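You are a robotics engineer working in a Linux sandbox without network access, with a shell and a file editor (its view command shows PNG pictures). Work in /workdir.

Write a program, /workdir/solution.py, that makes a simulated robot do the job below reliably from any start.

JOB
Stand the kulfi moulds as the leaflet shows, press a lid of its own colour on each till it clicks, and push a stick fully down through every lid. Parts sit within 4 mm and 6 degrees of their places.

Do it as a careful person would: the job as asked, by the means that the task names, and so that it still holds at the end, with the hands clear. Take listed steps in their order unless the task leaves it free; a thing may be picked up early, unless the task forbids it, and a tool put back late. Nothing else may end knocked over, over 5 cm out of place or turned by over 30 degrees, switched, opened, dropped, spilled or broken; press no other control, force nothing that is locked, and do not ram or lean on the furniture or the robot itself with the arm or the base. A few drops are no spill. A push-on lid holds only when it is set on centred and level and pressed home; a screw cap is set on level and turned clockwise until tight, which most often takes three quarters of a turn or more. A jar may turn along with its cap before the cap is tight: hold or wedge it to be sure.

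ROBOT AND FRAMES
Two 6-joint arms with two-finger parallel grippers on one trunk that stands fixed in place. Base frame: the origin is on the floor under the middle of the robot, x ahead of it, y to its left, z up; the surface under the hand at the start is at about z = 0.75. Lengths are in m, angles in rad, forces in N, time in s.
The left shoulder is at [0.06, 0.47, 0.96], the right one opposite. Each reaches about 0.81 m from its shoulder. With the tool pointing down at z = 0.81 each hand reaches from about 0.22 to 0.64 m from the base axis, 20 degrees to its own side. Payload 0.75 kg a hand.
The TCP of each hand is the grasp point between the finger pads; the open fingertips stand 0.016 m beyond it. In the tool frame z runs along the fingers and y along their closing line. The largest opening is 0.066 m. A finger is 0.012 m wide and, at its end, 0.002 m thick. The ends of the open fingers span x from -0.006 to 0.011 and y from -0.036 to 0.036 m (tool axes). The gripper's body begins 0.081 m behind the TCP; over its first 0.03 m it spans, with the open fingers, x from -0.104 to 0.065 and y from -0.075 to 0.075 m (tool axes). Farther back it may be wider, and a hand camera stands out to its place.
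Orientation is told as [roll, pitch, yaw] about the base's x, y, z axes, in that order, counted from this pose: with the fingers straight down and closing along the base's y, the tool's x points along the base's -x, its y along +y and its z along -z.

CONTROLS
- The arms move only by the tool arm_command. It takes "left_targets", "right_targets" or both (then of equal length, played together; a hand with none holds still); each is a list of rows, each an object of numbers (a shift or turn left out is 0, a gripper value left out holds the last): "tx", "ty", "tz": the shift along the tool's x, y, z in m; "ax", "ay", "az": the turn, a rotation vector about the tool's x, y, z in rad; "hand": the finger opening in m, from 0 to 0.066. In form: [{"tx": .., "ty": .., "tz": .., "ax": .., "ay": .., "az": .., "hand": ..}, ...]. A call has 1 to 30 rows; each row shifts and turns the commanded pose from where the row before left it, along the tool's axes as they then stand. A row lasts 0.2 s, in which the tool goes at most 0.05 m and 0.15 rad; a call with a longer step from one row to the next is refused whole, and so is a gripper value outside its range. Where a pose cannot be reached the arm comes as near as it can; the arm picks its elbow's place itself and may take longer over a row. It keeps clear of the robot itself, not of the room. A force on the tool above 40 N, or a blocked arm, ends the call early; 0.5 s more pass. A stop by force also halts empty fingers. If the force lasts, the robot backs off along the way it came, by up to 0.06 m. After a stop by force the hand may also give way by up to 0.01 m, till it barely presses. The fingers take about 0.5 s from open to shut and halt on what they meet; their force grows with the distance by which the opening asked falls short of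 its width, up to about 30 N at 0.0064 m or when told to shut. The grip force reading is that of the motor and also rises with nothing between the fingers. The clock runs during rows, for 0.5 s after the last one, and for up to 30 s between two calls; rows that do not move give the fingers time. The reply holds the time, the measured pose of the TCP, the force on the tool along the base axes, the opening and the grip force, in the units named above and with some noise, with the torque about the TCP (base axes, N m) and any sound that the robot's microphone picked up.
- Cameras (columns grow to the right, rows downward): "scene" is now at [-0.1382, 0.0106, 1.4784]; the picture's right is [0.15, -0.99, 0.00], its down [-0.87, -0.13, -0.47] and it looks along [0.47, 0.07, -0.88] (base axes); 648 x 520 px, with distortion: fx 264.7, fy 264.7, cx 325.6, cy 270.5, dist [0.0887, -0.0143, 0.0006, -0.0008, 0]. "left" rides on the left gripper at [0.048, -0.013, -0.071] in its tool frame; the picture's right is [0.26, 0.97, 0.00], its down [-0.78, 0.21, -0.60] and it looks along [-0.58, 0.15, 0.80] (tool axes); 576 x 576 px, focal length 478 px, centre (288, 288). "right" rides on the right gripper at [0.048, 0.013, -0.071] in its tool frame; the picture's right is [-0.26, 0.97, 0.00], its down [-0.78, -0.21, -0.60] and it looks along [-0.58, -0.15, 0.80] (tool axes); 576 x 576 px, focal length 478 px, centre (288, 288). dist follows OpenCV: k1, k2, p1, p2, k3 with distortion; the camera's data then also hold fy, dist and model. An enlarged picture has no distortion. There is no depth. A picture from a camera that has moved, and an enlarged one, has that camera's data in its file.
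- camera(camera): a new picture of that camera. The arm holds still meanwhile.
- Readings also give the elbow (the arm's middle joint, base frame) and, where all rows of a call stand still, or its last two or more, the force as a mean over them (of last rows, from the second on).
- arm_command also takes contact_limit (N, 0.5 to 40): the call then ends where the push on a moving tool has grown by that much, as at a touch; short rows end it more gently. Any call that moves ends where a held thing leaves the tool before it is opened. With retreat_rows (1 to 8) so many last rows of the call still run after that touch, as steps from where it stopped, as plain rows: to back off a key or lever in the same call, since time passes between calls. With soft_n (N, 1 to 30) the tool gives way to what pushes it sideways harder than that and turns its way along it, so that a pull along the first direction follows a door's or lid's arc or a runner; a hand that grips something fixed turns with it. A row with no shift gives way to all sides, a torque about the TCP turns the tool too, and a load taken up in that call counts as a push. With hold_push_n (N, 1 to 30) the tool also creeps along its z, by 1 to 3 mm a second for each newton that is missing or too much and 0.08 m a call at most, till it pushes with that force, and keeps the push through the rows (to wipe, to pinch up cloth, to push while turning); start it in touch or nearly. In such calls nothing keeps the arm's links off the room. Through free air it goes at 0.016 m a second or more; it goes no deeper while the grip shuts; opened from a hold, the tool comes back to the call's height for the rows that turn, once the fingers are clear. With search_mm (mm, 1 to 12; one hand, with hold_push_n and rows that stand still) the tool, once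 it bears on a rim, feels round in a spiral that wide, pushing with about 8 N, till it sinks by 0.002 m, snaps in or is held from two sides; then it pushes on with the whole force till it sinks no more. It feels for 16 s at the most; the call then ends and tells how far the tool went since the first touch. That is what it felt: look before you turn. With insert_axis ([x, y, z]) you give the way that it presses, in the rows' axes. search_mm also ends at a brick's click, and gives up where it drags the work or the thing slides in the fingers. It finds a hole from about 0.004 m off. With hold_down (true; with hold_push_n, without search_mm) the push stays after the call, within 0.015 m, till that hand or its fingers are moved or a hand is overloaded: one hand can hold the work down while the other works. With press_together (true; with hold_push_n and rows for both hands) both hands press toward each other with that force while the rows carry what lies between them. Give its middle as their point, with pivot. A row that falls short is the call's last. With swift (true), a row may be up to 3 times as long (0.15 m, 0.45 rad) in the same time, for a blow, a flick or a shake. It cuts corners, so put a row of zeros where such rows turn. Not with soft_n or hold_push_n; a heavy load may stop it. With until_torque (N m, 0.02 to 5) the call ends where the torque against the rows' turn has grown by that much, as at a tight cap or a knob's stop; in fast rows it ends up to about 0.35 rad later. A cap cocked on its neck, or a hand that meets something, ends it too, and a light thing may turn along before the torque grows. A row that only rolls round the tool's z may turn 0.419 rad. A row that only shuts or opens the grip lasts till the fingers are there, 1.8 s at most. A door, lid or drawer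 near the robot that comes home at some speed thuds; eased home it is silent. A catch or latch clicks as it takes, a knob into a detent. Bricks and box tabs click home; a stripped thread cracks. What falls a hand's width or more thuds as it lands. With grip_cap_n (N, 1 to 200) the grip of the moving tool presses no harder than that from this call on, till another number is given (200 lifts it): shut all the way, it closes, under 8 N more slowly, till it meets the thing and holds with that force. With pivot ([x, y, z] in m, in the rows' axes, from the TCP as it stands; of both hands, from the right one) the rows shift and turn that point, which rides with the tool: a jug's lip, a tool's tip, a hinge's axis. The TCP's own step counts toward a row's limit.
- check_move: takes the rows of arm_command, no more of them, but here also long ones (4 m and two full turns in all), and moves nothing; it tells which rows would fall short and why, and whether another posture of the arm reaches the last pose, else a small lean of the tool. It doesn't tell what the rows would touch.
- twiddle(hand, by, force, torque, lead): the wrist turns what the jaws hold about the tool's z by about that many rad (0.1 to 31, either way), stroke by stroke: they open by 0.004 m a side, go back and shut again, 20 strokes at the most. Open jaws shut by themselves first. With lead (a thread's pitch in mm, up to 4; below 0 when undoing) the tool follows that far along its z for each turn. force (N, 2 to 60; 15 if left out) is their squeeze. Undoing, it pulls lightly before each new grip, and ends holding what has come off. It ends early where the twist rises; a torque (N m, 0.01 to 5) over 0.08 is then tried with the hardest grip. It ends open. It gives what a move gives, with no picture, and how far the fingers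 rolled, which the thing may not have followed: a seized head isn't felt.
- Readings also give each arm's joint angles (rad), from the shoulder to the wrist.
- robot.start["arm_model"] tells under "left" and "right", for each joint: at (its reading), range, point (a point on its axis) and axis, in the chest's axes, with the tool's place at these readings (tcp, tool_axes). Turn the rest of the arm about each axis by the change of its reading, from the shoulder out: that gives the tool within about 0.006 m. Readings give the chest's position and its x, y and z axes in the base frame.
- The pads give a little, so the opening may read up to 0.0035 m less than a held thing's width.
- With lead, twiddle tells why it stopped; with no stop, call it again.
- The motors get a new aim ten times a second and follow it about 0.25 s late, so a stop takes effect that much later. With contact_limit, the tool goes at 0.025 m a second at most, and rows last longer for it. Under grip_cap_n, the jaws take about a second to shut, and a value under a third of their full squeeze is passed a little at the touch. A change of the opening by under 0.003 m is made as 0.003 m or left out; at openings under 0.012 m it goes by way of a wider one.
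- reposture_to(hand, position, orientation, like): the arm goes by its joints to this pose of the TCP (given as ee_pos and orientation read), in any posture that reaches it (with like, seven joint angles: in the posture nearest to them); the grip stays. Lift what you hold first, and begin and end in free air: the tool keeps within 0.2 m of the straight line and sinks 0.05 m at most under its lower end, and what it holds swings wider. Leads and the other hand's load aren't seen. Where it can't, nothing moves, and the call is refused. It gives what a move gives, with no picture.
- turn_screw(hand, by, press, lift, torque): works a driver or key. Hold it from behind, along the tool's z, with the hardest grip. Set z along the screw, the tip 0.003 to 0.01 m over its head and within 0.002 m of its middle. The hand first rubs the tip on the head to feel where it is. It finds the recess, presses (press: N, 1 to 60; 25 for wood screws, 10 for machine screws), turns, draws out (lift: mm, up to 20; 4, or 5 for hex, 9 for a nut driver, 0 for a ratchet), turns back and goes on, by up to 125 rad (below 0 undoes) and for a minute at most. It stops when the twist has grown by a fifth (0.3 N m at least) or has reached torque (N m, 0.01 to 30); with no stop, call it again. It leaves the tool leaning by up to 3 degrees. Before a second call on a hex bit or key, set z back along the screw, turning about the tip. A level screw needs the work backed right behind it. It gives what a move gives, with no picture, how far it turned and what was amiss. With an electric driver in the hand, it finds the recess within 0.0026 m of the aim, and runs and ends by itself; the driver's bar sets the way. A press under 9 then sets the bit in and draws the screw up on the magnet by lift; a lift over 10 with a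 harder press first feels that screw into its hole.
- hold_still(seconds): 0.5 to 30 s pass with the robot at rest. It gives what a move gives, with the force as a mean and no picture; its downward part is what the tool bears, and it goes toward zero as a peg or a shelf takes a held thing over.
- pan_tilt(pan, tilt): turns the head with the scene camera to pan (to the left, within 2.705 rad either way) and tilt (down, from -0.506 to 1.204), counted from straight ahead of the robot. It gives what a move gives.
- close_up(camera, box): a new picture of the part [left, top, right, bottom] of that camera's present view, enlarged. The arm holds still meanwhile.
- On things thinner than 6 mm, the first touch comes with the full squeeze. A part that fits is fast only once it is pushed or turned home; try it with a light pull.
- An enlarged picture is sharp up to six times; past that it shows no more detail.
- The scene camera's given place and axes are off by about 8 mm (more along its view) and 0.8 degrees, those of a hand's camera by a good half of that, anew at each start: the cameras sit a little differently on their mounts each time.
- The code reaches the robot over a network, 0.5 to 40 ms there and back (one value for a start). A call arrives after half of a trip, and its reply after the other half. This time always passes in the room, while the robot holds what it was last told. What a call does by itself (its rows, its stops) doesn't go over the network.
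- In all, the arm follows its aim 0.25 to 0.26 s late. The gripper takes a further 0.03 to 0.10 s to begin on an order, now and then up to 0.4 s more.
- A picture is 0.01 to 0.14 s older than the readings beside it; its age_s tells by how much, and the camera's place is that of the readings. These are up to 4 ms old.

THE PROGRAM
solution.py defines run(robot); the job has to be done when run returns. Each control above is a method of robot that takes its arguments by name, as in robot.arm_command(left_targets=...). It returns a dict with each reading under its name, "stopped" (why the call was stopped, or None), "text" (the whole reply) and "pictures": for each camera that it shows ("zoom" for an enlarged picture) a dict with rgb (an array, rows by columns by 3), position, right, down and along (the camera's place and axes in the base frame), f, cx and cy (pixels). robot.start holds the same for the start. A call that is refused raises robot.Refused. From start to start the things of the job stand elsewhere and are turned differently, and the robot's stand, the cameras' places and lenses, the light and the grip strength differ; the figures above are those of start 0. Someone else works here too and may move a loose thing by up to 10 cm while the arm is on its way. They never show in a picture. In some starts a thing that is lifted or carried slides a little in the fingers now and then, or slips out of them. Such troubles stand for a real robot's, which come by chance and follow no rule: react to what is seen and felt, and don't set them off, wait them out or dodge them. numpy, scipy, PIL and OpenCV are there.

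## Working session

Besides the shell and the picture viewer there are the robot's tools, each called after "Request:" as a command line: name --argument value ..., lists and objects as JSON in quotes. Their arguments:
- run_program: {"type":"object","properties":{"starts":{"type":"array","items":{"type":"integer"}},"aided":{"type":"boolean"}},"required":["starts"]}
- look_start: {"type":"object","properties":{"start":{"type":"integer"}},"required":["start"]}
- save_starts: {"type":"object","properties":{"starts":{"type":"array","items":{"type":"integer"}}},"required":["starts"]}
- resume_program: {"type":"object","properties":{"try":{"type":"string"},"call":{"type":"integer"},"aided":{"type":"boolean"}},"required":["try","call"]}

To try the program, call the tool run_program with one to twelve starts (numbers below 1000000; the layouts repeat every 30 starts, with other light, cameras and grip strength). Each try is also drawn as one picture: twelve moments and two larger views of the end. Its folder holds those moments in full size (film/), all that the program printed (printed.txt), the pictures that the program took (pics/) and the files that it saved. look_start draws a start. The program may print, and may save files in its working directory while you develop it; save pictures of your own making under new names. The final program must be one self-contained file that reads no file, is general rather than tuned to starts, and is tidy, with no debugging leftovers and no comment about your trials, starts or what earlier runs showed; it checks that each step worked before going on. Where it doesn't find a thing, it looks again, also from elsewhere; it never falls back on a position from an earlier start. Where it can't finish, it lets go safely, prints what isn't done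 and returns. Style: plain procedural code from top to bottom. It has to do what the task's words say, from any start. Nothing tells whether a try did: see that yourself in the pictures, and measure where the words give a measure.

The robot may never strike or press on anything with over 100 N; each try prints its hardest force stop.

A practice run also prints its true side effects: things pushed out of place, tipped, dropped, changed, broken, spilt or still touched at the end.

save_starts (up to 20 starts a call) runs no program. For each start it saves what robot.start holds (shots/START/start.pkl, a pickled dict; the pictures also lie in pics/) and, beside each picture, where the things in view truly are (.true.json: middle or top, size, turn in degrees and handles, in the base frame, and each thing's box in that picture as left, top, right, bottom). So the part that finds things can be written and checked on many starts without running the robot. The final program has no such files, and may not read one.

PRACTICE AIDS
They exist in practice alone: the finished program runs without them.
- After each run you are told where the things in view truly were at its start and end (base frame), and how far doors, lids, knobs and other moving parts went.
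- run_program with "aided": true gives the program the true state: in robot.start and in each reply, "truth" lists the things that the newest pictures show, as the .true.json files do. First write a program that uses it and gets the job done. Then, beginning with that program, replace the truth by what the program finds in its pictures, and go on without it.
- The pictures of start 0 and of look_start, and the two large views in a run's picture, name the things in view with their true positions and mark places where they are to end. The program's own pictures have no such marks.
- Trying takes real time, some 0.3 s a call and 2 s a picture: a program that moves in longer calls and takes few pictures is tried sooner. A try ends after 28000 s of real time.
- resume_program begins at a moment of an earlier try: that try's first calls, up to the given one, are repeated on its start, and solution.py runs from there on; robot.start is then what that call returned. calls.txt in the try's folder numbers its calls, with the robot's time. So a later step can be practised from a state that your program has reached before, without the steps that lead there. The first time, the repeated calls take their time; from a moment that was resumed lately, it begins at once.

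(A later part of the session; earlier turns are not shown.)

```bash
cd /workdir && cat src/c_vis.py src/d_arm.py
```

```text
# ---------------------------------------------------------------- edges in pictures

EDGE_NOISE = 1.5    # pixels


def make_view(picture):
    u, _, vt = np.linalg.svd(np.array([picture["right"], picture["down"], picture["along"]], float).T)
    return {"pose": frame(picture["position"], u @ vt), "f": picture["f"],
            "centre": np.array([picture["cx"], picture["cy"]]) - 0.5,
            "image": cv2.GaussianBlur(picture["rgb"].astype(np.float32), (0, 0), 0.9),
            "mask": np.zeros(picture["rgb"].shape[:2], np.uint8)}


def project(view, points):
    d = (points - view["pose"][:3, 3]) @ view["pose"][:3, :3]
    return d[..., :2] / np.maximum(d[..., 2:], 1e-3) * view["f"] + view["centre"]


def in_picture(view, pixels, margin=3):
    rows, columns = view["image"].shape[:2]
    return ((pixels >= margin) & (pixels < [columns - 1 - margin, rows - 1 - margin])).all(-1)


def sample(image, pixels):
    return cv2.remap(image, pixels.astype(np.float32), None, cv2.INTER_LINEAR, borderMode=cv2.BORDER_REPLICATE)


def normals(view, edges):
    pixels = project(view, edges[:, :3])
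    along = project(view, edges[:, :3] + 1e-5 * edges[:, 3:6]) - pixels
    along /= np.linalg.norm(along, axis=1, keepdims=True) + 1e-12
    return pixels, along[:, ::-1] * [1, -1]


def edge_maps(view):
    """How clearly each pixel lies on an edge, for eight directions."""
    if "maps" not in view:
        gx, gy = (cv2.Sobel(view["image"], cv2.CV_32F, k, 1 - k) / 8 for k in (1, 0))
        xx, xy, yy = (gx * gx).sum(2), (gx * gy).sum(2), (gy * gy).sum(2)
        view["maps"] = []
        for angle in np.arange(8) * np.pi / 8:
            across = (xx + yy) / 2 + (xx - yy) / 2 * float(np.cos(2 * angle)) + xy * float(np.sin(2 * angle))
            clear = np.sqrt(np.maximum(across, 0)) - 1.8 * np.sqrt(np.maximum(xx + yy - across, 0))
            view["maps"].append(np.clip((clear - 1) / 6, 0, 1))
    return view["maps"]


def match_scores(view, edges, points, slack):
    """Mean edge evidence for many trial placements (points) of the same edges, within slack pixels."""
    slack = int(np.clip(round(slack), 1, 12))
    if slack not in view:
        size = np.ones((slack | 1, slack | 1), np.uint8)
        wide = [cv2.GaussianBlur(cv2.dilate(m, size), (0, 0), slack / 2) for m in edge_maps(view)]
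        view[slack] = np.array([m - 0.7 * cv2.blur(m, (6 * slack + 9,) * 2) for m in wide])
    across = normals(view, edges)[1]
    direction = np.round(np.arctan2(across[:, 1], across[:, 0]) * 8 / np.pi).astype(int) % 8
    pixels = project(view, points)
    seen = in_picture(view, pixels, 0)
    index = np.where(seen[..., None], pixels + 0.5, 0).astype(int)
    return (view[slack][direction, index[..., 1], index[..., 0]] * seen).mean(-1)


def find_edges(view, edges, reach):
    """For each model point the offset, along its normal, of the best edge within reach pixels."""
    pixels, across = normals(view, edges)
    offsets = np.arange(-reach - 0.5, reach + 0.6, 0.5)

    def profile(shift):
        line = pixels[:, None] + (offsets + shift)[..., None] * across[:, None]
        along = 1.5 * (across[:, ::-1] * [1, -1])[:, None]
        return sum(sample(view["image"], line + k * along) for k in (-1, 0, 1)) / 3

    response = np.linalg.norm(profile(0.75) - profile(-0.75), axis=2)
    if edges[:, 6].any():
        distance = np.linalg.norm(edges[:, :3] - view["pose"][:3, 3], axis=1, keepdims=True)
        flank = np.clip(view["f"] * MM / distance, 2, 7)
        bright = profile(0).min(2) - (profile(flank).min(2) + profile(-flank).min(2)) / 2
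        response = np.where(edges[:, 6:7] > 0, bright, response)
    inner = response[:, 1:-1]
    peak = (inner >= response[:, :-2]) & (inner > response[:, 2:]) & (inner > 6)
    merit = peak * np.sqrt(np.clip(inner, 0, 60)) * np.exp(-0.5 * (offsets[1:-1] / reach) ** 2)
    best, rows = merit.argmax(1) + 1, np.arange(len(edges))
    low, top, high = (response[rows, best + k] for k in (-1, 0, 1))
    offset = offsets[best] + 0.25 * np.clip((high - low) / np.maximum(2 * top - low - high, 1e-6), -1, 1)
    return offset, peak.any(1) * np.clip(top / 20, 0, 1), across


def outline_of(view, parts, others=()):
    """For fit: a function that gives the visible edges of parts that have moved as one among the others."""
    def outline(motion):
        eye = apply(np.linalg.inv(motion), view["pose"][:3, 3])
        owned = [shifted(shape_edges(part["kind"], apply(np.linalg.inv(part["pose"]), eye)), part["pose"])
                 for part in parts] + [np.zeros((0, 7))]
        owner = np.concatenate([np.full(len(edges), k) for k, edges in enumerate(owned)])
        edges = np.concatenate(owned)
        keep = np.ones(len(edges), bool)
        for k, part in enumerate(parts):
            keep &= (owner == k) | ~hidden(edges[:, :3], eye, part)
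        edges = shifted(edges[keep], motion)
        keep = in_picture(view, project(view, edges[:, :3]))
        for part in others:
            keep &= ~hidden(edges[:, :3], view["pose"][:3, 3], part)
        column, row = project(view, edges[keep, :3]).astype(int).T
        return edges[keep][view["mask"][row, column] == 0]
    return outline


def search(view, edges, pivot, prior):
    """A rough twist of the edges onto the picture's, by narrowing a cloud of guesses."""
    edges = edges[::max(1, len(edges) // 130)]
    lever = edges[:, :3] - pivot
    pixel = np.median(np.linalg.norm(edges[:, :3] - view["pose"][:3, 3], axis=1)) / view["f"]
    random = np.random.default_rng(0)
    root, whiten = np.linalg.cholesky(prior), np.linalg.inv(prior)
    guesses, size = np.zeros((1, 6)), 1.0
    while True:
        steps = random.standard_normal((2500, 6)) @ root.T * size
        blur = np.sqrt(np.mean((steps[:50, None, :3] + np.cross(steps[:50, None, 3:], lever)) ** 2)) / pixel
        guesses = np.r_[guesses, guesses[random.integers(len(guesses), size=len(steps))] + steps]
        points = edges[:, :3] + guesses[:, None, :3] + np.cross(guesses[:, None, 3:], lever)
        score = match_scores(view, edges, points, blur / 2.5) - 0.002 * ((guesses @ whiten) * guesses).sum(1)
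        guesses = guesses[np.argsort(-score)[:30]]
        if blur < 4:
            return guesses[0]
        size *= 0.45


def fit(view, outline, pivot, prior, rough=True):
    """Lay a model on a picture. outline(motion) gives the model's visible edges after that motion.

    Returns the motion, the covariance of its twist about pivot, and the share of edge points that were found.
    """
    edges = outline(np.eye(4))
    if len(edges) < 12:
        return np.eye(4), prior, 0.0
    x = search(view, edges, pivot, prior) if rough else np.zeros(6)
    whiten = np.linalg.inv(prior)
    for reach in (7, 5, 3, 2, 2):
        edges = outline(twist(x, pivot))
        if len(edges) < 12:
            return np.eye(4), prior, 0.0
        offset, strength, across = find_edges(view, edges, reach)
        d = (edges[:, :3] - view["pose"][:3, 3]) @ view["pose"][:3, :3]
        slope = np.c_[across, -(across * d[:, :2]).sum(1) / d[:, 2]] * view["f"] / d[:, 2:] @ view["pose"][:3, :3].T
        J = np.c_[slope, np.cross(edges[:, :3] - pivot - x[:3], slope)]
        step = np.zeros(6)
        for scale in (reach, reach / 2, reach / 3, reach / 4):
            weight = strength / (1 + ((offset - J @ step) / scale) ** 2) ** 2 / EDGE_NOISE ** 2
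            covariance = np.linalg.inv(J.T @ (J * weight[:, None]) + whiten)
            step = covariance @ (J.T @ (weight * offset) - whiten @ x)
        x = x + step
    found = (strength > 0) & (np.abs(offset - J @ step) < 1.0)
    return twist(x, pivot), covariance, found.mean()


def colour_at(view, points):
    """The name of the colour at those points, or None if it is too pale."""
    pixels = project(view, points)
    rgb = np.median(sample(view["image"], pixels[None])[0], axis=0)
    hue, saturation, _ = cv2.cvtColor(rgb[None, None] / 255, cv2.COLOR_RGB2HSV)[0, 0]
    note('colour', float(hue), float(saturation))
    return min(HUES, key=lambda name: abs((hue - HUES[name] + 180) % 360 - 180)) if saturation > 0.1 else None


# ---------------------------------------------------------------- the arms

SHOULDERS = {"left": np.array([0.06, 0.47, 0.96]), "right": np.array([0.06, -0.47, 0.96])}
LINKS = (0.30587, 0.300, 0.19975)
JOINT_AXES = np.eye(3)[[2, 1, 1, 0, 1, 0]]
JOINT_ZEROS = np.array([0, -1.3752, -0.195, 0, 0, 0])
JOINT_SIGNS = {"left": np.array([-1, 1, 1, -1, 1, -1]), "right": np.ones(6)}
STIFFNESS = np.array([43, 265, 227, 10.4, 37, 10.4])
FRICTION = np.array([4.5, 10, 8, 1.5, 2.5, 5.5]) * 1e-3
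LEAST_BEND = 0.42
DOWN = np.diag([-1.0, 1.0, -1.0])
OPEN = 0.066
PAD = np.array([0.003, 0.0, 0.008])
# What is estimated for each arm, with its spread: joint offsets, a shift of the whole arm,
# a twist that varies with the posture, and the twist of a held part in the fingers.
ERRORS = np.array([0.01, 0.01, 0.015, 0.035, 0.03, 0.035] + [0.008] * 3 + [0.0025] * 3 + [0.015] * 3
                  + [0.0015, 0.0005, 0.0015, 0.04, 0.04, 0.03])
POSTURE, GRIP = slice(9, 15), slice(15, 21)


def kinematics(side, q):
    """The TCP's pose at joint angles q, and the Jacobian."""
    R, point, axes, points = np.eye(3), SHOULDERS[side], [], []
    for axis, angle, length in zip(JOINT_AXES, q, (0, LINKS[0], LINKS[1], 0, LINKS[2], 0)):
        axes.append(R @ axis)
        points.append(point)
        R = R @ turn(axis * angle)
        point = point + length * R[:, 0]
    return frame(point, R[:, ::-1] * [-1, 1, 1]), np.c_[np.cross(axes, point - np.array(points)), axes].T


def error_map(J):
    return np.c_[J, np.eye(6)[:, :3], np.eye(6), np.zeros((6, 6))]


def true_pose(arm, q=None):
    pose, J = kinematics(arm["side"], arm["q"] if q is None else q)
    return twist(error_map(J) @ arm["error"], pose[:3, 3]) @ pose


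def grip_of(arm):
    """The pose of the held part in the tool frame."""
    return twist(arm["error"][GRIP], PAD) @ arm["grip"]


def pose_gap(target, pose):
    return twist_of(target @ np.linalg.inv(pose), pose[:3, 3])


def solve(arm, target, guess):
    """Joint angles that bring the TCP to target. Its turn about the vertical yields to spare the forearm's roll."""
    q, weights = guess.copy(), np.array([1e4, 1e4, 1e4, 1e3, 1e3, 10, 2])
    for _ in range(12):
        pose, J = kinematics(arm["side"], q)
        gap = pose_gap(target, twist(error_map(J) @ arm["error"], pose[:3, 3]) @ pose)
        A = np.r_[J, np.eye(6)[3:4]] * weights[:, None]
        step = np.linalg.solve(A.T @ A + np.eye(6), A.T @ (np.r_[gap, guess[3] - q[3]] * weights))
        q += step / max(1, np.abs(step).max() / 0.5)
        q[2] = max(q[2], LEAST_BEND - 0.1)
        if np.abs(step).max() < 2e-4:
            break
    return q


def posture(arm, target):
    """Joint angles for target with the elbow up and the forearm rolled little; None if it is out of easy reach."""
    wrist = target[:3, 3] - LINKS[2] * target[:3, 2] - SHOULDERS[arm["side"]]
    bend = np.arccos(np.clip((wrist @ wrist - LINKS[0] ** 2 - LINKS[1] ** 2) / (2 * LINKS[0] * LINKS[1]), -1, 1))
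    if not LEAST_BEND - 0.1 < bend < 2.6:
        return None
    swing = np.arctan2(wrist[1], wrist[0])
    lift = -np.arctan2(wrist[2], np.hypot(wrist[0], wrist[1])) - bend / 2
    rest = (turn(UP * swing) @ turn([0, lift + bend, 0])).T @ (target[:3, 2::-1] * [1, 1, -1])
    sign = -np.copysign(1, rest[2, 0])
    roll = np.arctan2(sign * rest[1, 0], -sign * rest[2, 0])
    spin = np.arctan2(sign * rest[0, 1], sign * rest[0, 2])
    if abs(roll) > 1.2 or abs(spin) > 2.6:
        return None
    q = solve(arm, target, np.array([swing, lift, bend, roll, sign * np.arccos(min(1, rest[0, 0])), spin]))
    return q if q[2] > LEAST_BEND and q[1] > -3.0 and abs(q[4]) < 2.0 else None


def read_pose(reply, side):
    return frame(reply[side + "_ee_pos"], Rotation.from_euler("xyz", reply[side + "_orientation"]).as_matrix() @ DOWN)


def take_pose(arm, pose):
    """Bring the arm's joint angles in line with a pose reading."""
    near, J = kinematics(arm["side"], arm["q"])
    A = J * np.array([5, 5, 5, 1, 1, 1])[:, None]
    arm["q"] = arm["q"] + np.linalg.solve(A.T @ A + 0.02 * np.eye(6), A.T @ (pose_gap(pose, near) * [5, 5, 5, 1, 1, 1]))


def take_reading(arm, reply):
    side = arm["side"]
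    arm["q"] = np.delete(reply[side + "_joint angles"], 2) * JOINT_SIGNS[side] + JOINT_ZEROS
    take_pose(arm, read_pose(reply, side))
    arm["opening"] = reply[side + "_gripper_width"]


def make_arm(robot, side):
    mount = np.linalg.inv(read_pose(robot.start, side)) @ make_view(robot.start["pictures"][side])["pose"]
    arm = {"side": side, "aim": read_pose(robot.start, side), "stated mount": mount, "mount": mount, "holds": None,
           "error": np.zeros(21), "error spread": spread(*ERRORS), "lean": np.zeros(6),
           "lag": np.c_[np.zeros(6), FRICTION], "lag spread": np.array([spread(0.005, f / 4) for f in FRICTION])}
    take_reading(arm, robot.start)
    arm["seen at"] = arm["aim"]
    return arm


def learn_lag(arm, miss, distance):
    """Each joint rests at a bias plus or minus a friction band behind its aim; refine both from the miss."""
    for j in range(6):
        h = np.array([1, arm["lean"][j]])
        P = arm["lag spread"][j] + spread(FRICTION[j] * 0.08 + 0.01 * distance, FRICTION[j] * 0.02)
        gain = P @ h / (h @ P @ h + (0.001 + FRICTION[j] * 0.15) ** 2)
        arm["lag"][j] += gain * miss[j]
        arm["lag spread"][j] = P - np.outer(gain, h @ P)
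    arm["lag"][:, 1] = np.clip(arm["lag"][:, 1], FRICTION / 3, FRICTION * 1.8)


def drive(robot, arm, path, free=True, push=None, **options):
    """Send the joints along path. push gives, for each step, a downward force to be held at the TCP."""
    rows, before, start = [], arm["q"], arm["q"]
    for k, q in enumerate(path):
        load = kinematics(arm["side"], q)[1][2] * -push[k] / STIFFNESS if push is not None else 0
        arm["lean"] = np.clip(arm["lean"] + (q - before + load) / 0.001, -1, 1)
        aim = kinematics(arm["side"], q + arm["lag"][:, 0] + arm["lag"][:, 1] * arm["lean"] + load)[0]
        step = twist_of(np.linalg.inv(arm["aim"]) @ aim, np.zeros(3))
        parts = int(max(np.linalg.norm(step[:3]) / 0.048, np.linalg.norm(step[3:]) / 0.145)) + 1
        for n in range(parts):
            shift = turn(-step[3:] * n / parts) @ step[:3] / parts
            rows.append(dict(zip(("tx", "ty", "tz", "ax", "ay", "az"), np.r_[shift, step[3:] / parts].tolist())))
        arm["aim"], before = aim, q
    for first in range(0, len(rows), 30):
        reply = robot.arm_command(**{arm["side"] + "_targets": rows[first:first + 30]}, **options)
        take_reading(arm, reply)
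        if reply["stopped"]:
            arm["aim"], arm["lean"] = read_pose(reply, arm["side"]), np.zeros(6)
            return reply
    if free:
        learn_lag(arm, np.clip(path[-1] - arm["q"], -0.015, 0.015), np.abs(arm["q"] - start).max())
    return reply


def set_fingers(robot, arm, opening):
    reply = robot.arm_command(**{arm["side"] + "_targets": [{"hand": float(opening)}, {}]})
    take_reading(arm, reply)
    return reply


def between(arm, start, end, share):
    """A pose on the way from start to end that swings about the shoulder."""
    shoulder = SHOULDERS[arm["side"]]
    bearings = [np.arctan2(*(pose[:3, 3] - shoulder)[1::-1]) for pose in (start, end)]
    a, b = (twist(np.r_[0, 0, 0, -UP * bearing], shoulder) @ pose for bearing, pose in zip(bearings, (start, end)))
    pose = twist(pose_gap(b, a) * share, a[:3, 3]) @ a
    return twist(np.r_[0, 0, 0, UP * np.interp(share, (0, 1), bearings)], shoulder) @ pose


def leg(arm, first, last, pace):
    """Joint angles from first to last, easing in and out, with steps of about pace."""
    start, end = true_pose(arm, first), true_pose(arm, last)
    length = max(np.linalg.norm(end[:3, 3] - start[:3, 3]), 0.3 * np.abs(last - first)[3:].max())
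    count = int(np.ceil(length / pace + 1.2 * min(length / pace, 2)))
    shares = (1 - np.cos(np.pi * np.arange(1, count) / max(count, 1))) / 2
    return [solve(arm, between(arm, start, end, s), first + s * (last - first)) for s in shares] + [last]


def move(robot, arm, target, pace=0.012, **options):
    return drive(robot, arm, leg(arm, arm["q"], solve(arm, target, arm["q"]), pace), **options)


def miss_at(arm, target, point):
    return apply(true_pose(arm), point) - apply(target, point)


def settle(robot, arm, target, tolerance, point=(0, 0, 0)):
    """Move till the point (tool frame) is within tolerance of where it lies at target; height counts half."""
    for _ in range(7):
        if np.linalg.norm(miss_at(arm, target, point) * [1, 1, 0.5]) < tolerance \
                and np.linalg.norm(pose_gap(target, true_pose(arm))[3:5]) < DEG:
            return True
        if move(robot, arm, target)["stopped"]:
            return False
    return np.linalg.norm(miss_at(arm, target, point)) < 3 * tolerance
```

```bash
cd /workdir && cat src/e_room.py src/f_look.py src/g_plan.py src/h_act.py
```

```text
# ---------------------------------------------------------------- keeping clear of things

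def finger_points(opening, side):
    """Points along the edges of one finger, in the tool frame."""
    sections = np.array([[16, -1.4, 8.7, 0, 2], [0, -6.6, 11.7, 1.5, 8.4], [-35, -20, 23, 5, 24], [-52, -28, 28, 6, 27]])
    z = np.array([16, 8, 0, -12, -24, -35, -44, -52])
    low, high, inner, outer = (np.interp(-z, -sections[:, 0], sections[:, k]) for k in range(1, 5))
    points = np.concatenate([np.c_[x, y, z] for x in (low, high) for y in (inner, outer)]) * MM
    return (points + [0, opening / 2, 0]) * [1, side, 1]


def hand_points(arm, opening):
    """Points on the outside of the hand and of what it holds, in the tool frame."""
    camera = np.copysign(13, arm["mount"][1, 3])
    body = [(x, y, z) for x, z in ((20, -73), (-18, -73), (0, -73), (31, -95), (-38, -95)) for y in np.linspace(-76, 76, 13)]
    body += [(x, camera + y, z) for x, z in ((48, -69), (63, -76), (62, -88), (45, -92)) for y in (-11, 0, 11)]
    body += [(x, y, z) for x, z in ((25, -120), (25, -150), (25, -200), (-75, -95), (-112, -100)) for y in (-25, 0, 25)]
    return np.concatenate([finger_points(opening, 1), finger_points(opening, -1), np.array(body) * MM])


def held_points(kind, grip):
    walls = ROUND[kind]["walls"][0]
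    return apply(grip, np.concatenate([arc(UP * z, np.interp(z, walls[::2], walls[1::2]))[::4, :3]
                                       for z in np.linspace(0, ROUND[kind]["height"], 4)]))


def obstacles(world, *apart):
    """Upright prisms, as rows of x, y, yaw, half length, half width, corner radius and top."""
    rows = list(world["fixed"])
    for part in world["parts"]:
        T = part["pose"]
        if any(part is other for other in apart) or part.get("held"):
            continue
        if part["kind"] == "rack":
            rows.append([T[0, 3], T[1, 3], np.arctan2(T[1, 0], T[0, 0]), *RACK["half"], 0, T[2, 3] + RACK["top"]])
        else:
            shape = ROUND[part["kind"]]
            axis = T[:3, 2] * shape["top rings"][-1][0]
            middle = T[:3, 3] + axis / 2
            top = middle[2] + abs(axis[2]) / 2 + shape["radius"] * np.hypot(T[0, 2], T[1, 2])
            rows.append([*middle[:2], np.arctan2(axis[1], axis[0]), np.hypot(*axis[:2]) / 2, 0, shape["radius"], top])
    return np.array(rows)


def clearance(points, prisms):
    x, y, yaw, length, width, radius, top = prisms.T
    dx, dy = points[:, :1] - x, points[:, 1:2] - y
    along, across = np.abs(dx * np.cos(yaw) + dy * np.sin(yaw)) - length, np.abs(dy * np.cos(yaw) - dx * np.sin(yaw)) - width
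    aside = np.hypot(np.maximum(along, 0), np.maximum(across, 0)) - radius
    return np.hypot(np.maximum(aside, 0), np.maximum(points[:, 2:] - top, 0)).min()


def raised(pose, height):
    return frame(UP * height) @ pose


def within_reach(arm, pose):
    """The pose, drawn in toward the shoulder as far as the elbow needs."""
    wrist = pose[:3, 3] - LINKS[2] * pose[:3, 2] - SHOULDERS[arm["side"]]
    reach = np.sqrt(LINKS[0] ** 2 + LINKS[1] ** 2 + 2 * LINKS[0] * LINKS[1] * np.cos(LEAST_BEND + 0.08))
    excess = max(0, 1 - np.sqrt(max(reach ** 2 - wrist[2] ** 2, 0)) / np.hypot(wrist[0], wrist[1]))
    return frame(-excess * wrist * [1, 1, 0]) @ pose


def travel(robot, world, arm, goal):
    """Go to the joint angles goal: up, across at the lowest height that is clear of everything, and down."""
    points, prisms = hand_points(arm, arm["opening"]), obstacles(world)
    if arm["holds"]:
        points = np.r_[points, held_points(arm["holds"]["kind"], grip_of(arm))]
    start, end = true_pose(arm), true_pose(arm, goal)
    margin = 0.018 + np.sqrt(arm["error spread"][8, 8])
    for height in min(start[2, 3], end[2, 3]) + np.arange(0, 0.4, 0.015):
        ends = [solve(arm, within_reach(arm, raised(pose, height - pose[2, 3])), q) if height > pose[2, 3] else q
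                for pose, q in ((start, arm["q"]), (end, goal))]
        poses = [true_pose(arm, q) for q in ends]
        if all(clearance(apply(between(arm, *poses, s), points), prisms) > margin for s in np.linspace(0, 1, 25)):
            break
    path = leg(arm, arm["q"], ends[0], 0.02) + leg(arm, *ends, 0.03) + leg(arm, ends[1], goal, 0.018)
    return not drive(robot, arm, path)["stopped"]


def tool_pose(point, yaw, tilt):
    """The TCP's pose with the pads at point and the fingers leaning by tilt toward yaw."""
    R = turn(UP * yaw) @ turn([0, -tilt, 0]) @ DOWN
    return frame(point - R @ PAD, R)


def stance(arm, point, tilt, opening, rise, prisms):
    """The cost and pose of the best way to have the pads at point and to move straight up from there by rise."""
    points, best = hand_points(arm, opening), (np.inf, None)
    bearing = np.arctan2(*(point - SHOULDERS[arm["side"]])[1::-1])
    for swivel in np.array([0, 15, -15, 30, -30, 45, -45, 60, -60, 75, -75, 90, -90, 105, -105, 120, -120]) * DEG:
        pose = tool_pose(point, bearing + swivel, tilt)
        outside = apply(pose, points)
        room = min(clearance(outside, prisms), outside[points[:, 2] < -0.06, 2].min() - BOARD)
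        cost = swivel ** 2 + (max(0, 0.02 - room) / 0.005) ** 2
        if room < 0.006 or cost > best[0]:
            continue
        for height in (rise, 0):
            q = posture(arm, raised(pose, height))
            if q is None:
                cost = np.inf
                break
            cost += (max(0, 0.75 - q[2]) / 0.16) ** 2 + (max(0, 0.35 - abs(q[4])) / 0.25) ** 2 + q[3] ** 2
        if cost < best[0]:
            best = (cost, pose)
    return best


# ---------------------------------------------------------------- looking

FINGER_EDGES = np.array([[8.7, 0.2, 16], [-1.4, 0, 15.2], [11.7, 8.4, 0], [-11.4, 2.7, -14]]) * MM


def cover_hand(view, arm, body):
    """Mask the pixels of the fingers, and of the hand's body if asked."""
    mask = view.setdefault("mask", np.zeros(view["image"].shape[:2], np.uint8))
    groups = [finger_points(arm["opening"], side) for side in (1, -1)]
    if body:
        points = hand_points(arm, arm["opening"])
        groups += [points[(points[:, 2] < -0.05) & (points[:, 2] > -0.1) & (points[:, 0] > -0.05)],
                   points[(points[:, 2] < -0.06) & (np.abs(points[:, 1]) < 0.03)]]
    for points in groups:
        hull = cv2.convexHull(np.clip(project(view, apply(true_pose(arm), points)), -9000, 9000).astype(np.int32))
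        cv2.fillConvexPoly(mask, hull, 1)
        cv2.polylines(mask, [hull], True, 1, 12)


def hand_picture(robot, arm):
    view = make_view(robot.camera(camera=arm["side"])["pictures"][arm["side"]])
    take_pose(arm, view["pose"] @ np.linalg.inv(arm["stated mount"]))
    return view


def calibrate_mount(robot, arm):
    """Find where the hand's camera truly sits from the outline of the open fingertips."""
    view = hand_picture(robot, arm)
    view["pose"] = arm["stated mount"]
    tips = [(FINGER_EDGES + [0, arm["opening"] / 2, 0]) * [1, side, 1] for side in (1, -1)]
    edges = np.concatenate([line(tip[a], tip[b], 0.0013)[1:] for tip in tips for a, b in ((0, 1), (0, 2), (1, 3))])
    motion, _, share = fit(view, lambda T: shifted(edges, T), view["pose"][:3, 3], spread(*[0.0045] * 3, *[0.007] * 3))
    note('mount', arm['side'], twist_of(motion, view["pose"][:3, 3]) * 1000, share)
    if share > 0.7:
        arm["mount"] = np.linalg.inv(motion) @ arm["stated mount"]
    return share > 0.7


def renew(arm, block, kept):
    """Keep only a share of what is known about one block of the arm's errors."""
    keep = np.ones(len(ERRORS))
    keep[block] = kept
    arm["error"] = arm["error"] * keep
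    arm["error spread"] = arm["error spread"] * np.outer(keep, keep) + np.diag((1 - keep ** 2) * ERRORS ** 2)


def absorb(arm, H, measured, covariance):
    prior = H @ arm["error spread"] @ H.T
    gain = arm["error spread"] @ H.T @ np.linalg.inv(prior)
    arm["error"] = arm["error"] + gain @ measured
    arm["error spread"] = arm["error spread"] - gain @ (prior - covariance) @ gain.T


def standing(world):
    return [part for part in world["parts"] if not part.get("held")]


def in_hand(arm):
    """The held part, as a list, with its pose brought up to date."""
    if not arm["holds"]:
        return []
    arm["holds"]["pose"] = true_pose(arm) @ grip_of(arm)
    return [arm["holds"]]


def look(robot, world, arm):
    """Take a hand picture and correct the arm's estimate by the parts in it. Returns the view and whether that worked."""
    view = hand_picture(robot, arm)
    read, J = kinematics(arm["side"], arm["q"])
    renew(arm, POSTURE, np.exp(-(np.linalg.norm(pose_gap(read, arm["seen at"]) * [1, 1, 1, 0.2, 0.2, 0.2]) + MM) / 0.15))
    arm["seen at"] = read
    view["pose"] = true_pose(arm) @ arm["mount"]
    cover_hand(view, arm, False)
    H, pivot = error_map(J), read[:3, 3]
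    outline = outline_of(view, standing(world), in_hand(arm), 0.32)
    for doubt in (0, 1):
        arm["error spread"][POSTURE, POSTURE] += doubt * 4 * spread(*ERRORS[POSTURE])
        motion, covariance, share = fit(view, outline, pivot, H @ arm["error spread"] @ H.T)
        note('look', arm['side'][0], len(outline(motion)), share, twist_of(motion, pivot) * 1000, np.sqrt(np.diag(covariance))[:3] * 1000)
        if share > 0.55:
            break
    show('look', view, outline(motion))
    if share > 0.45:
        absorb(arm, H, twist_of(np.linalg.inv(motion), pivot), covariance)
        view["pose"] = true_pose(arm) @ arm["mount"]
    return view, share > 0.45


def refit(view, world, part, prior, others=()):
    """Correct one part's pose by a view. Returns whether it was seen there."""
    outline = outline_of(view, [part], [p for p in standing(world) if p is not part] + list(others))
    pivot = apply(part["pose"], UP * part_height(part))
    motion, covariance, share = fit(view, outline, pivot, prior)
    note('refit', part['kind'], len(outline(motion)), share, twist_of(motion, pivot) * 1000, np.sqrt(np.diag(covariance)) * 1000)
    show('refit', view, outline(motion))
    if share > 0.5:
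        part["pose"] = motion @ part["pose"]
    return share > 0.5


def part_height(part):
    return RACK["top"] if part["kind"] == "rack" else ROUND[part["kind"]]["height"]


def see_held(view, world, arm, from_hand):
    """Correct the pose of the held part by a hand view or a head view. Returns whether it was seen."""
    pose = true_pose(arm)
    H = error_map(kinematics(arm["side"], arm["q"])[1]) * (not from_hand)
    H[:3, 15:18] = H[3:, 18:] = pose[:3, :3]
    outline = outline_of(view, in_hand(arm), standing(world))
    pivot = apply(pose, PAD)
    motion, covariance, share = fit(view, outline, pivot, H @ arm["error spread"] @ H.T)
    note('held', from_hand, len(outline(motion)), share, twist_of(motion, pivot) * 1000, np.sqrt(np.diag(covariance)) * 1000)
    show('held', view, outline(motion))
    if share > 0.45:
        absorb(arm, H, twist_of(motion, pivot), covariance)
    return share > 0.45


def head_view(robot, world, point, radius):
    """An enlarged picture from the head's camera of what lies within radius of point."""
    lens = world["lens"]
    d = (apply(np.linalg.inv(world["head fix"]), point) - lens["position"]) @ np.array([lens["right"], lens["down"], lens["along"]]).T
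    flat = d[:2] / d[2]
    k1, k2 = lens.get("dist", (0, 0))[:2]
    middle = flat * (1 + k1 * (flat @ flat) + k2 * (flat @ flat) ** 2) * lens["f"] + [lens["cx"], lens["cy"]]
    size = np.array(lens["rgb"].shape[1::-1])
    half = np.minimum(lens["f"] * radius / d[2] * size / size[0], size / 2 - 1)
    middle = np.clip(middle, half, size - half)
    box = [int(round(x)) for x in (*(middle - half), *(middle + half))]
    view = make_view(robot.close_up(camera="scene", box=box)["pictures"]["zoom"])
    view["pose"] = world["head fix"] @ view["pose"]
    return view


# ---------------------------------------------------------------- choosing how to carry a part

# For each kind: the heights at which to grip it, the opening to approach with, and how far it must rise to come free.
GRIPS = {"mould": ((0.086,), OPEN, 0.050), "lid": ((0.0115,), OPEN, 0.025), "stick": ((0.070, 0.095, 0.120), 0.026, 0.040)}
TILTS = np.array([20, 12, 28, 4, 36, 44, 50, 56, -8, 62, 68]) * DEG


def plan(world, arm, part, source, target, rise):
    """The cheapest way for the arm to take the part from source and set it on target, coming from rise above that."""
    heights, opening, lift = GRIPS[part["kind"]]
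    prisms = obstacles(world, part, *(p for p in world["parts"] if p["kind"] == "mould" and part["kind"] != "mould"
                                      and np.linalg.norm(p["pose"][:2, 3] - target[:2]) < 0.01))
    best = {"cost": np.inf}
    for height in heights:
        for tilt in TILTS:
            cost = ((tilt - 18 * DEG) / (16 * DEG)) ** 2 + (height - heights[0]) / 0.02
            if cost < best["cost"]:
                there, put = stance(arm, target + UP * height, tilt, opening, rise, prisms)
                if cost + there < best["cost"]:
                    here, take = stance(arm, source + UP * height, tilt, opening, lift, prisms)
                    if cost + there + here < best["cost"]:
                        best = {"cost": cost + there + here, "arm": arm, "take": take, "put": put, "tilt": tilt, "height": height}
    return best


# ---------------------------------------------------------------- picking up and setting down

def go_to(robot, world, arm, pose):
    goal = posture(arm, pose)
    return travel(robot, world, arm, solve(arm, pose, arm["q"]) if goal is None else goal)


def park(robot, world, arm):
    shoulder = SHOULDERS[arm["side"]]
    return go_to(robot, world, arm, tool_pose(shoulder + [0.30, np.copysign(0.02, shoulder[1]), 0.10], 0, 10 * DEG))


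def viewpoint(world, arm, pose):
    """A pose a little back from pose and well clear of everything, from which the hand's camera sees the place."""
    pose, prisms = pose @ frame(-0.04 * UP), obstacles(world)
    while clearance(apply(pose, hand_points(arm, arm["opening"])), prisms) < 0.016 + np.sqrt(arm["error spread"][8, 8]):
        pose = raised(pose, 0.005)
    return within_reach(arm, pose)


def pads_on(part, height, R):
    return frame(apply(part["pose"], UP * height) - R @ PAD, R)


def grasp(robot, world, arm, part, height, R):
    """Close the fingers on the part at that height. Returns whether it is between them."""
    opening = GRIPS[part["kind"]][1]
    set_fingers(robot, arm, OPEN)
    if not go_to(robot, world, arm, viewpoint(world, arm, pads_on(part, height, R))):
        return False
    if arm["mount"] is arm["stated mount"] and not calibrate_mount(robot, arm):
        return False
    view, seen = look(robot, world, arm)
    if not (seen and refit(view, world, part, STANDING)):
        return False
    set_fingers(robot, arm, opening)
    if not go_to(robot, world, arm, raised(pads_on(part, height, R), 0.006)):
        return False
    view, seen = look(robot, world, arm)
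    if not (seen and refit(view, world, part, STANDING)):
        return False
    settle(robot, arm, pads_on(part, height, true_pose(arm)[:3, :3]), 1.2 * MM, PAD)
    note('pre-close', miss_at(arm, pads_on(part, height, true_pose(arm)[:3, :3]), PAD) * 1000)
    arm["grip"] = np.linalg.inv(true_pose(arm)) @ part["pose"]
    arm["grip"][1, 3] -= apply(arm["grip"], UP * height)[1]
    reply = set_fingers(robot, arm, 0)
    note('closed', arm["opening"], reply[arm["side"] + "_gripper_force"])
    if not 0.4 < arm["opening"] / (2 * ROUND[part["kind"]]["radius"]) < 1.1:
        return False
    arm["holds"], part["held"] = part, True
    part.pop("sunk to", None)
    renew(arm, GRIP, 0)
    return True


def holding_at(arm, foot, R=None, axis=UP):
    """The TCP's pose that stands the held part along axis with its foot there."""
    grip, R = grip_of(arm), true_pose(arm)[:3, :3] if R is None else R
    R = Rotation.align_vectors([axis], [R @ grip[:3, 2]])[0].as_matrix() @ R
    return frame(foot - R @ grip[:3, 3], R)


def let_go(robot, arm, opening):
    part = in_hand(arm)[0]
    arm["holds"], part["held"] = None, False
    return set_fingers(robot, arm, opening)


STANDING = spread(0.002, 0.002, 0.001, 0.02, 0.02, 0.001)
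```

```bash
cd /workdir && cat dev/hooks.py dev/lib.py dev/x2.py dev/t6.py; ls shots shots/0 shots/0/pics; ls runs
```

```text
import pickle, time
np.set_printoptions(precision=2,suppress=True,linewidth=200)
DBG={'n':0,'log':open('log.txt','w'),'calls':0}
def note(*a):
    DBG['log'].write(f"[{DBG['calls']}] "+' '.join(np.array2string(np.asarray(x),precision=1,floatmode='fixed').replace('  ',' ') if isinstance(x,np.ndarray) else f'{x:.4g}' if isinstance(x,float) else str(x) for x in a)+'\n'); DBG['log'].flush()
def show(tag,v,e):
    im=np.clip(v['image'][:,:,::-1],0,255).astype(np.uint8).copy()
    if 'mask' in v:
        cs,_=cv2.findContours(v['mask'],cv2.RETR_LIST,cv2.CHAIN_APPROX_SIMPLE); cv2.drawContours(im,cs,-1,(255,0,255),1)
    if len(e):
        o,s,a=find_edges(v,e,2)
        for u,oo,ss in zip(project(v,e[:,:3]),o,s):
            cv2.circle(im,tuple(np.round(u*16).astype(int).tolist()),16,(255,60,0) if ss>0 and abs(oo)<1 else (0,0,255),-1,cv2.LINE_AA,4)
    if im.shape[0]==576: im=im[::-1,::-1]
    DBG['n']+=1; cv2.imwrite(f"d{DBG['calls']:04d}_{DBG['n']%100:02d}_{tag}.jpg",im)
class Spy:
    def __init__(s,r): s.r=r; s.start=r.start; s.Refused=r.Refused; s.truth=None
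    def __getattr__(s,n):
        f=getattr(s.r,n)
        def g(*a,**k):
            DBG['calls']+=1; r=f(*a,**k)
            if r.get('truth'): s.truth=r['truth']
            extra=[l for l in r.get('text','').split('\n') if not l.startswith(('t:','left','right','chest','head')) and l.strip()]
            if n=='arm_command' and (r['stopped'] or extra): note('  >>',r['stopped'],extra)
            return r
        return g
def true_world(o):
    W=[]
    for x,cs in ((.395,'green pink yellow'),(.475,'yellow green pink')):
        for y,c in zip((.275,.35,.425),cs.split()): W.append({'kind':'mould','colour':c,'pose':frame(o+[x,y,.759])})
    for y,cs in ((-.19,'pink green pink'),(-.272,'yellow green yellow')):
        for x,c in zip((.417,.495,.573),cs.split()): W.append({'kind':'lid','colour':c,'pose':frame(o+[x,y,.759])})
    for k in range(6): W.append({'kind':'stick','pose':frame(o+[.33,-.085-.04*k,.765])})
    for k,p in (('mould block',(.435,.35)),('stick block',(.33,-.185)),('leaflet',(.725,.094))): W.append({'kind':k,'pose':frame(o+[*p,.759])})
    W.append({'kind':'rack','pose':frame(o+[.4625,-.0025,.759])})
    F=[[*p['pose'][:2,3],0,0,0,.056 if p['kind']=='mould' else .038,.80] for p in W if p['kind'] in('mould','stick')]
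    return {'parts':W,'fixed':F+[[.658+.05+o[0],.095+o[1],0,.05,.215,0,1.06]]}
def offs(robot):
    st=[t['centre'] for t in robot.start['truth'] if 'stick' in t['name']]
    return np.array([st[0][0]-0.33,min(c[1] for c in st)+0.285,0])
import glob,pickle,json,sys,time
exec(''.join(open(f).read() for f in sorted(glob.glob('/workdir/src/[a-y]_*.py'))))
def note(*a): pass
def show(*a): pass
np.set_printoptions(precision=4,suppress=True,linewidth=200)
OFF={0:(0,0),1:(0,-.2),2:(.05,-.2),3:(.05,-.1),4:(.1,-.05),5:(.1,-.2),6:(.05,0),7:(.05,0),8:(.15,-.1),9:(.15,-.15),10:(.15,-.05),22:(.15,-.05),28:(.15,-.05),29:(.15,-.05),11:(.05,-.15),25:(.05,-.15),12:(.05,-.1),23:(.05,-.1),24:(.05,-.1),13:(0,-.05),21:(0,-.05),14:(.1,0),19:(.1,0),15:(0,-.15),26:(0,-.15),16:(0,-.2),17:(.1,-.1),18:(.1,-.1),20:(0,-.1),27:(.1,-.05)}
def true_world(s):
    o=np.r_[OFF[s%30],0]; W=[]
    for x,cs in ((.395,'green pink yellow'),(.475,'yellow green pink')):
        for y,c in zip((.275,.35,.425),cs.split()): W.append({'kind':'mould','colour':c,'pose':frame(o+[x,y,.759])})
    for y,cs in ((-.19,'pink green pink'),(-.272,'yellow green yellow')):
        for x,c in zip((.417,.495,.573),cs.split()): W.append({'kind':'lid','colour':c,'pose':frame(o+[x,y,.759])})
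    for k in range(6): W.append({'kind':'stick','pose':frame(o+[.33,-.085-.04*k,.765])})
    for k,p in (('mould block',(.435,.35)),('stick block',(.33,-.185)),('leaflet',(.725,.094))): W.append({'kind':k,'pose':frame(o+[*p,.759])})
    W.append({'kind':'rack','pose':frame(o+[.4625,-.0025,.759])})
    return W
def loadpic(f):
    c=json.load(open(f+'.json')); c['rgb']=cv2.imread(f+'.png')[:,:,::-1].copy(); return c
def draw(v,*E,sc=1,flip=False):
    im=cv2.resize(np.clip(v['image'][:,:,::-1],0,255).astype(np.uint8),None,fx=sc,fy=sc,interpolation=cv2.INTER_CUBIC if sc>=1 else cv2.INTER_AREA)
    if 'mask' in v:
        cs,_=cv2.findContours(cv2.resize(v['mask'],None,fx=sc,fy=sc,interpolation=0),cv2.RETR_LIST,cv2.CHAIN_APPROX_SIMPLE); cv2.drawContours(im,cs,-1,(255,0,255),1)
    for e in E:
        if len(e)==0: continue
        o,s,a=find_edges(v,e,2)
        for u,oo,ss in zip(project(v,e[:,:3]),o,s):
            cv2.circle(im,tuple(np.round(((u+.5)*sc-.5)*16).astype(int).tolist()),18,(255,60,0) if ss>0 and abs(oo)<1 else (0,0,255),-1,cv2.LINE_AA,4)
    return im[::-1,::-1] if flip else im
def mont(ims,cols,out='/workdir/pics/m1.png'):
    h=max(i.shape[0] for i in ims); w=max(i.shape[1] for i in ims); rows=(len(ims)+cols-1)//cols
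    M=np.zeros((rows*h,cols*w,3),np.uint8)
    for k,i in enumerate(ims): M[k//cols*h:k//cols*h+i.shape[0],k%cols*w:k%cols*w+i.shape[1]]=i
    cv2.imwrite(out,M)
def fixed_of(W,o):
    F=[[*p['pose'][:2,3],0,0,0,.056 if p['kind']=='mould' else .038,.80] for p in W if p['kind'] in('mould','stick')]
    return F+[[.658+.05+o[0],.095+o[1],0,.05,.215,0,1.06]]

def tell(robot,part):
    c=apply(part['pose'],UP*{'mould':.05,'lid':.01,'stick':.0675}[part['kind']])
    t=min((t for t in robot.truth if part['kind'] in t['name']),key=lambda t:np.linalg.norm(t['centre']-c),default=None)
    if t: note('TRUTH',t['name'],'est-true',(c-t['centre'])*1000,'tilt',t['tilt'],'est tilt',float(np.degrees(np.arccos(part['pose'][2,2]))),t['foot_top_z'])
def over(robot,world,arm,way,target,gap,base=None):
    go_to(robot,world,arm,holding_at(arm,target+UP*gap,way['put'][:3,:3]))
    for k in range(2):
        view,ok=look(robot,world,arm)
        if base is not None: refit(view,world,base,STANDING,in_hand(arm)); target[:2]=apply(base['pose'],UP*part_height(base))[:2]
        see_held(view,world,arm,True)
        hv=head_view(robot,world,target+UP*0.04,0.1); cover_hand(hv,arm,True); see_held(hv,world,arm,False)
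        tell(robot,in_hand(arm)[0]); note('grip',arm['error'][GRIP]*1000)
        n=DBG['calls']; foot=grip_of(arm)[:3,3]; ok=settle(robot,arm,holding_at(arm,target+UP*gap),0.8*MM,foot); note('settle',ok,DBG['calls']-n,(in_hand(arm)[0]['pose'][:3,3]-target-UP*gap)*1000)
def ramp(robot,world,arm,part,hole):
    p0=true_pose(arm); q0=arm['q']; F0=0
    for F in (4,8,12,16,20,25,30):
        r=drive(robot,arm,[q0]*4,free=False,push=[F0+(F-F0)/2,F,F,F]); F0=F
        hv=head_view(robot,world,hole+UP*.1,0.08); show('push',hv,[])
        note('push',F,pose_gap(true_pose(arm),p0)*1000,np.array(r[arm['side']+'_force']),arm['opening']); tell(robot,part)
        if r['stopped']: break
    drive(robot,arm,[q0]*3,free=False,push=[F0/2,0,0]); note('relax',pose_gap(true_pose(arm),p0)*1000)
def run(robot):
    robot=Spy(robot)
    world=true_world(offs(robot)); W=world['parts']; rack=W[-1]
    arms=[make_arm(robot,s) for s in SHOULDERS]
    for a in arms: park(robot,world,a)
    c=rack['pose'][:3,3]; robot.pan_tilt(pan=float(np.arctan2(c[1]+.05,c[0]+.15)),tilt=float(np.arctan2(.7,c[0]+.12)))
    world['lens']=robot.camera(camera='scene')['pictures']['scene']; world['head fix']=np.eye(4)
    v=head_view(robot,world,c,0.3); ol=outline_of(v,W); M,C,q=fit(v,ol,v['pose'][:3,3],spread(.012,.008,.012,.014,.014,.014)); world['head fix']=np.linalg.inv(M); note('head',q); show('head',v,ol(M))
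    hole=apply(rack['pose'],HOLES[1]); base=None
    for kind,tgt,rise in (('mould',hole+UP*.003,.07),('lid',hole+UP*.1,.025),('stick',hole+UP*.075,.05)):
        way,part=min(((plan(world,a,p,p['pose'][:3,3],tgt,rise),p) for a in arms for p in W if p['kind']==kind and p.get('colour','green')=='green'),key=lambda x:x[0]['cost'])
        arm=way['arm']; note('PLAN',kind,arm['side'],way['tilt']/DEG,way['cost'])
        if not grasp(robot,world,arm,part,way['height'],way['take'][:3,:3]): note('FAIL'); return
        move(robot,arm,raised(true_pose(arm),GRIPS[kind][2]),free=False)
        view,ok=look(robot,world,arm); see_held(view,world,arm,True); tell(robot,in_hand(arm)[0])
        if kind=='mould':
            over(robot,world,arm,way,tgt,0.07); steps=[.012,0]
        elif kind=='lid':
            tgt=apply(base['pose'],UP*.1); over(robot,world,arm,way,tgt,0.015,base); steps=[-.002,-.012]
        else:
            tgt=apply(base['pose'],UP*.02); over(robot,world,arm,way,tgt,0.010,base); steps=[-.012,-.05]
        for g in steps:
            r=move(robot,arm,holding_at(arm,tgt+UP*g),pace=0.006,free=g>0.01)
            note('down',g,(in_hand(arm)[0]['pose'][:3,3]-tgt)*1000,np.array(r[arm['side']+'_force']),arm['opening'])
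            hv=head_view(robot,world,hole+UP*.1,0.08); tell(robot,part); show('down',hv,[])
        if kind=='lid': ramp(robot,world,arm,part,hole)
        let_go(robot,arm,GRIPS[kind][1])
        if kind=='stick':
            part['pose']=frame(np.r_[base['pose'][:2,3],.782]); part['sunk to']=.873
            if grasp(robot,world,arm,part,.127,true_pose(arm)[:3,:3]): ramp(robot,world,arm,part,hole); let_go(robot,arm,.026)
        go_to(robot,world,arm,viewpoint(world,arm,true_pose(arm)))
        view,ok=look(robot,world,arm); refit(view,world,part,spread(.003,.003,.005,.04,.04,.001)); tell(robot,part); note('rel',(part['pose'][:3,3]-hole)*1000)
        park(robot,world,arm); hv=head_view(robot,world,hole+UP*.1,0.08); show('end',hv,[]); base=part
        note('err',arm['error'][:15]*1000,'lag',arm['lag'].T*1000)
from lib import *
class Rb: pass
rb=Rb(); rb.start=pickle.load(open(f'/workdir/shots/0/start.pkl','rb'))
arms=[make_arm(rb,h) for h in SHOULDERS]
seen=set()
for s in range(30):
  if OFF[s] in seen: continue
  seen.add(OFF[s]); W=true_world(s); world={'parts':W,'fixed':fixed_of(W,OFF[s])}; rack=W[-1]; out=[]; t0=time.time()
  spots=apply(rack['pose'],[[-.13,y,0] for y in (0.02,.06,.1,.14)]+[[x,.175,0] for x in (-.08,-.03)])
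  used=[]
  for kind in ('mould','lid','stick'):
    for k in range(6):
      col=['green','yellow','pink'][k//2]; hole=apply(rack['pose'],HOLES[k])
      tgt,rise={'mould':(hole+UP*.002,.07),'lid':(hole+UP*.092,.025),'stick':(hole+UP*.075,.05)}[kind]
      cand=[p for p in W if p['kind']==kind and p.get('colour',col)==col and not any(p is u for u in used)]
      if kind=='stick': cand=[cand[0],cand[-1]]
      best=min(((plan(world,a,p,p['pose'][:3,3],tgt,rise),p) for a in arms for p in cand),key=lambda x:x[0]['cost']); b,p=best
      d=lambda b:f"{b['arm']['side'][0]}{b['tilt']/DEG:.0f}"+(f"h{b['height']*1000:.0f}" if kind=='stick' else '')+f"({b['cost']:.0f})" if b['cost']<1e9 else 'X'
      txt=d(b); c=b['cost']
      if c>12 and kind!='stick':
        for q in cand:
          for sp in spots:
            b2=min((plan(world,a,q,sp,tgt,rise) for a in arms),key=lambda x:x['cost'])
            if b2['cost']+8>c: continue
            b1=min((plan(world,a,q,q['pose'][:3,3],sp,.02) for a in arms),key=lambda x:x['cost'])
            if b1['cost']+b2['cost']+8<c: c=b1['cost']+b2['cost']+8; txt=d(b1)+'>'+d(b2); p=q
      out.append(txt); used.append(p); p['pose']=frame(tgt if kind!='stick' else hole+UP*.012); p.pop('sunk to',0)
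    out.append('|')
  print(OFF[s],' '.join(out),round(time.time()-t0))
shots:
0
1
10
11
12
13
14
15
16
17
18
19
2
20
21
22
23
24
25
26
27
28
29
3
30
31
32
33
34
35
36
37
38
39
4
5
6
7
8
9

shots/0:
pics
start.pkl

shots/0/pics:
000_left.json
000_left.png
000_left.true.json
000_right.json
000_right.png
000_right.true.json
000_scene.json
000_scene.png
000_scene.true.json
002_start1
004_start8
005_start8
006_start0
007_start12
007_start3
007_start4
008_start0
008_start28
008_start5
009_start3
009_start4
010_start11
010_start12
010_start13
010_start14
010_start15
010_start17
010_start20
010_start21
010_start3
010_start4
010_start6
010_start7
011_start13
011_start17
011_start3
012_start10
013_start0
014_start0
014_start8
```

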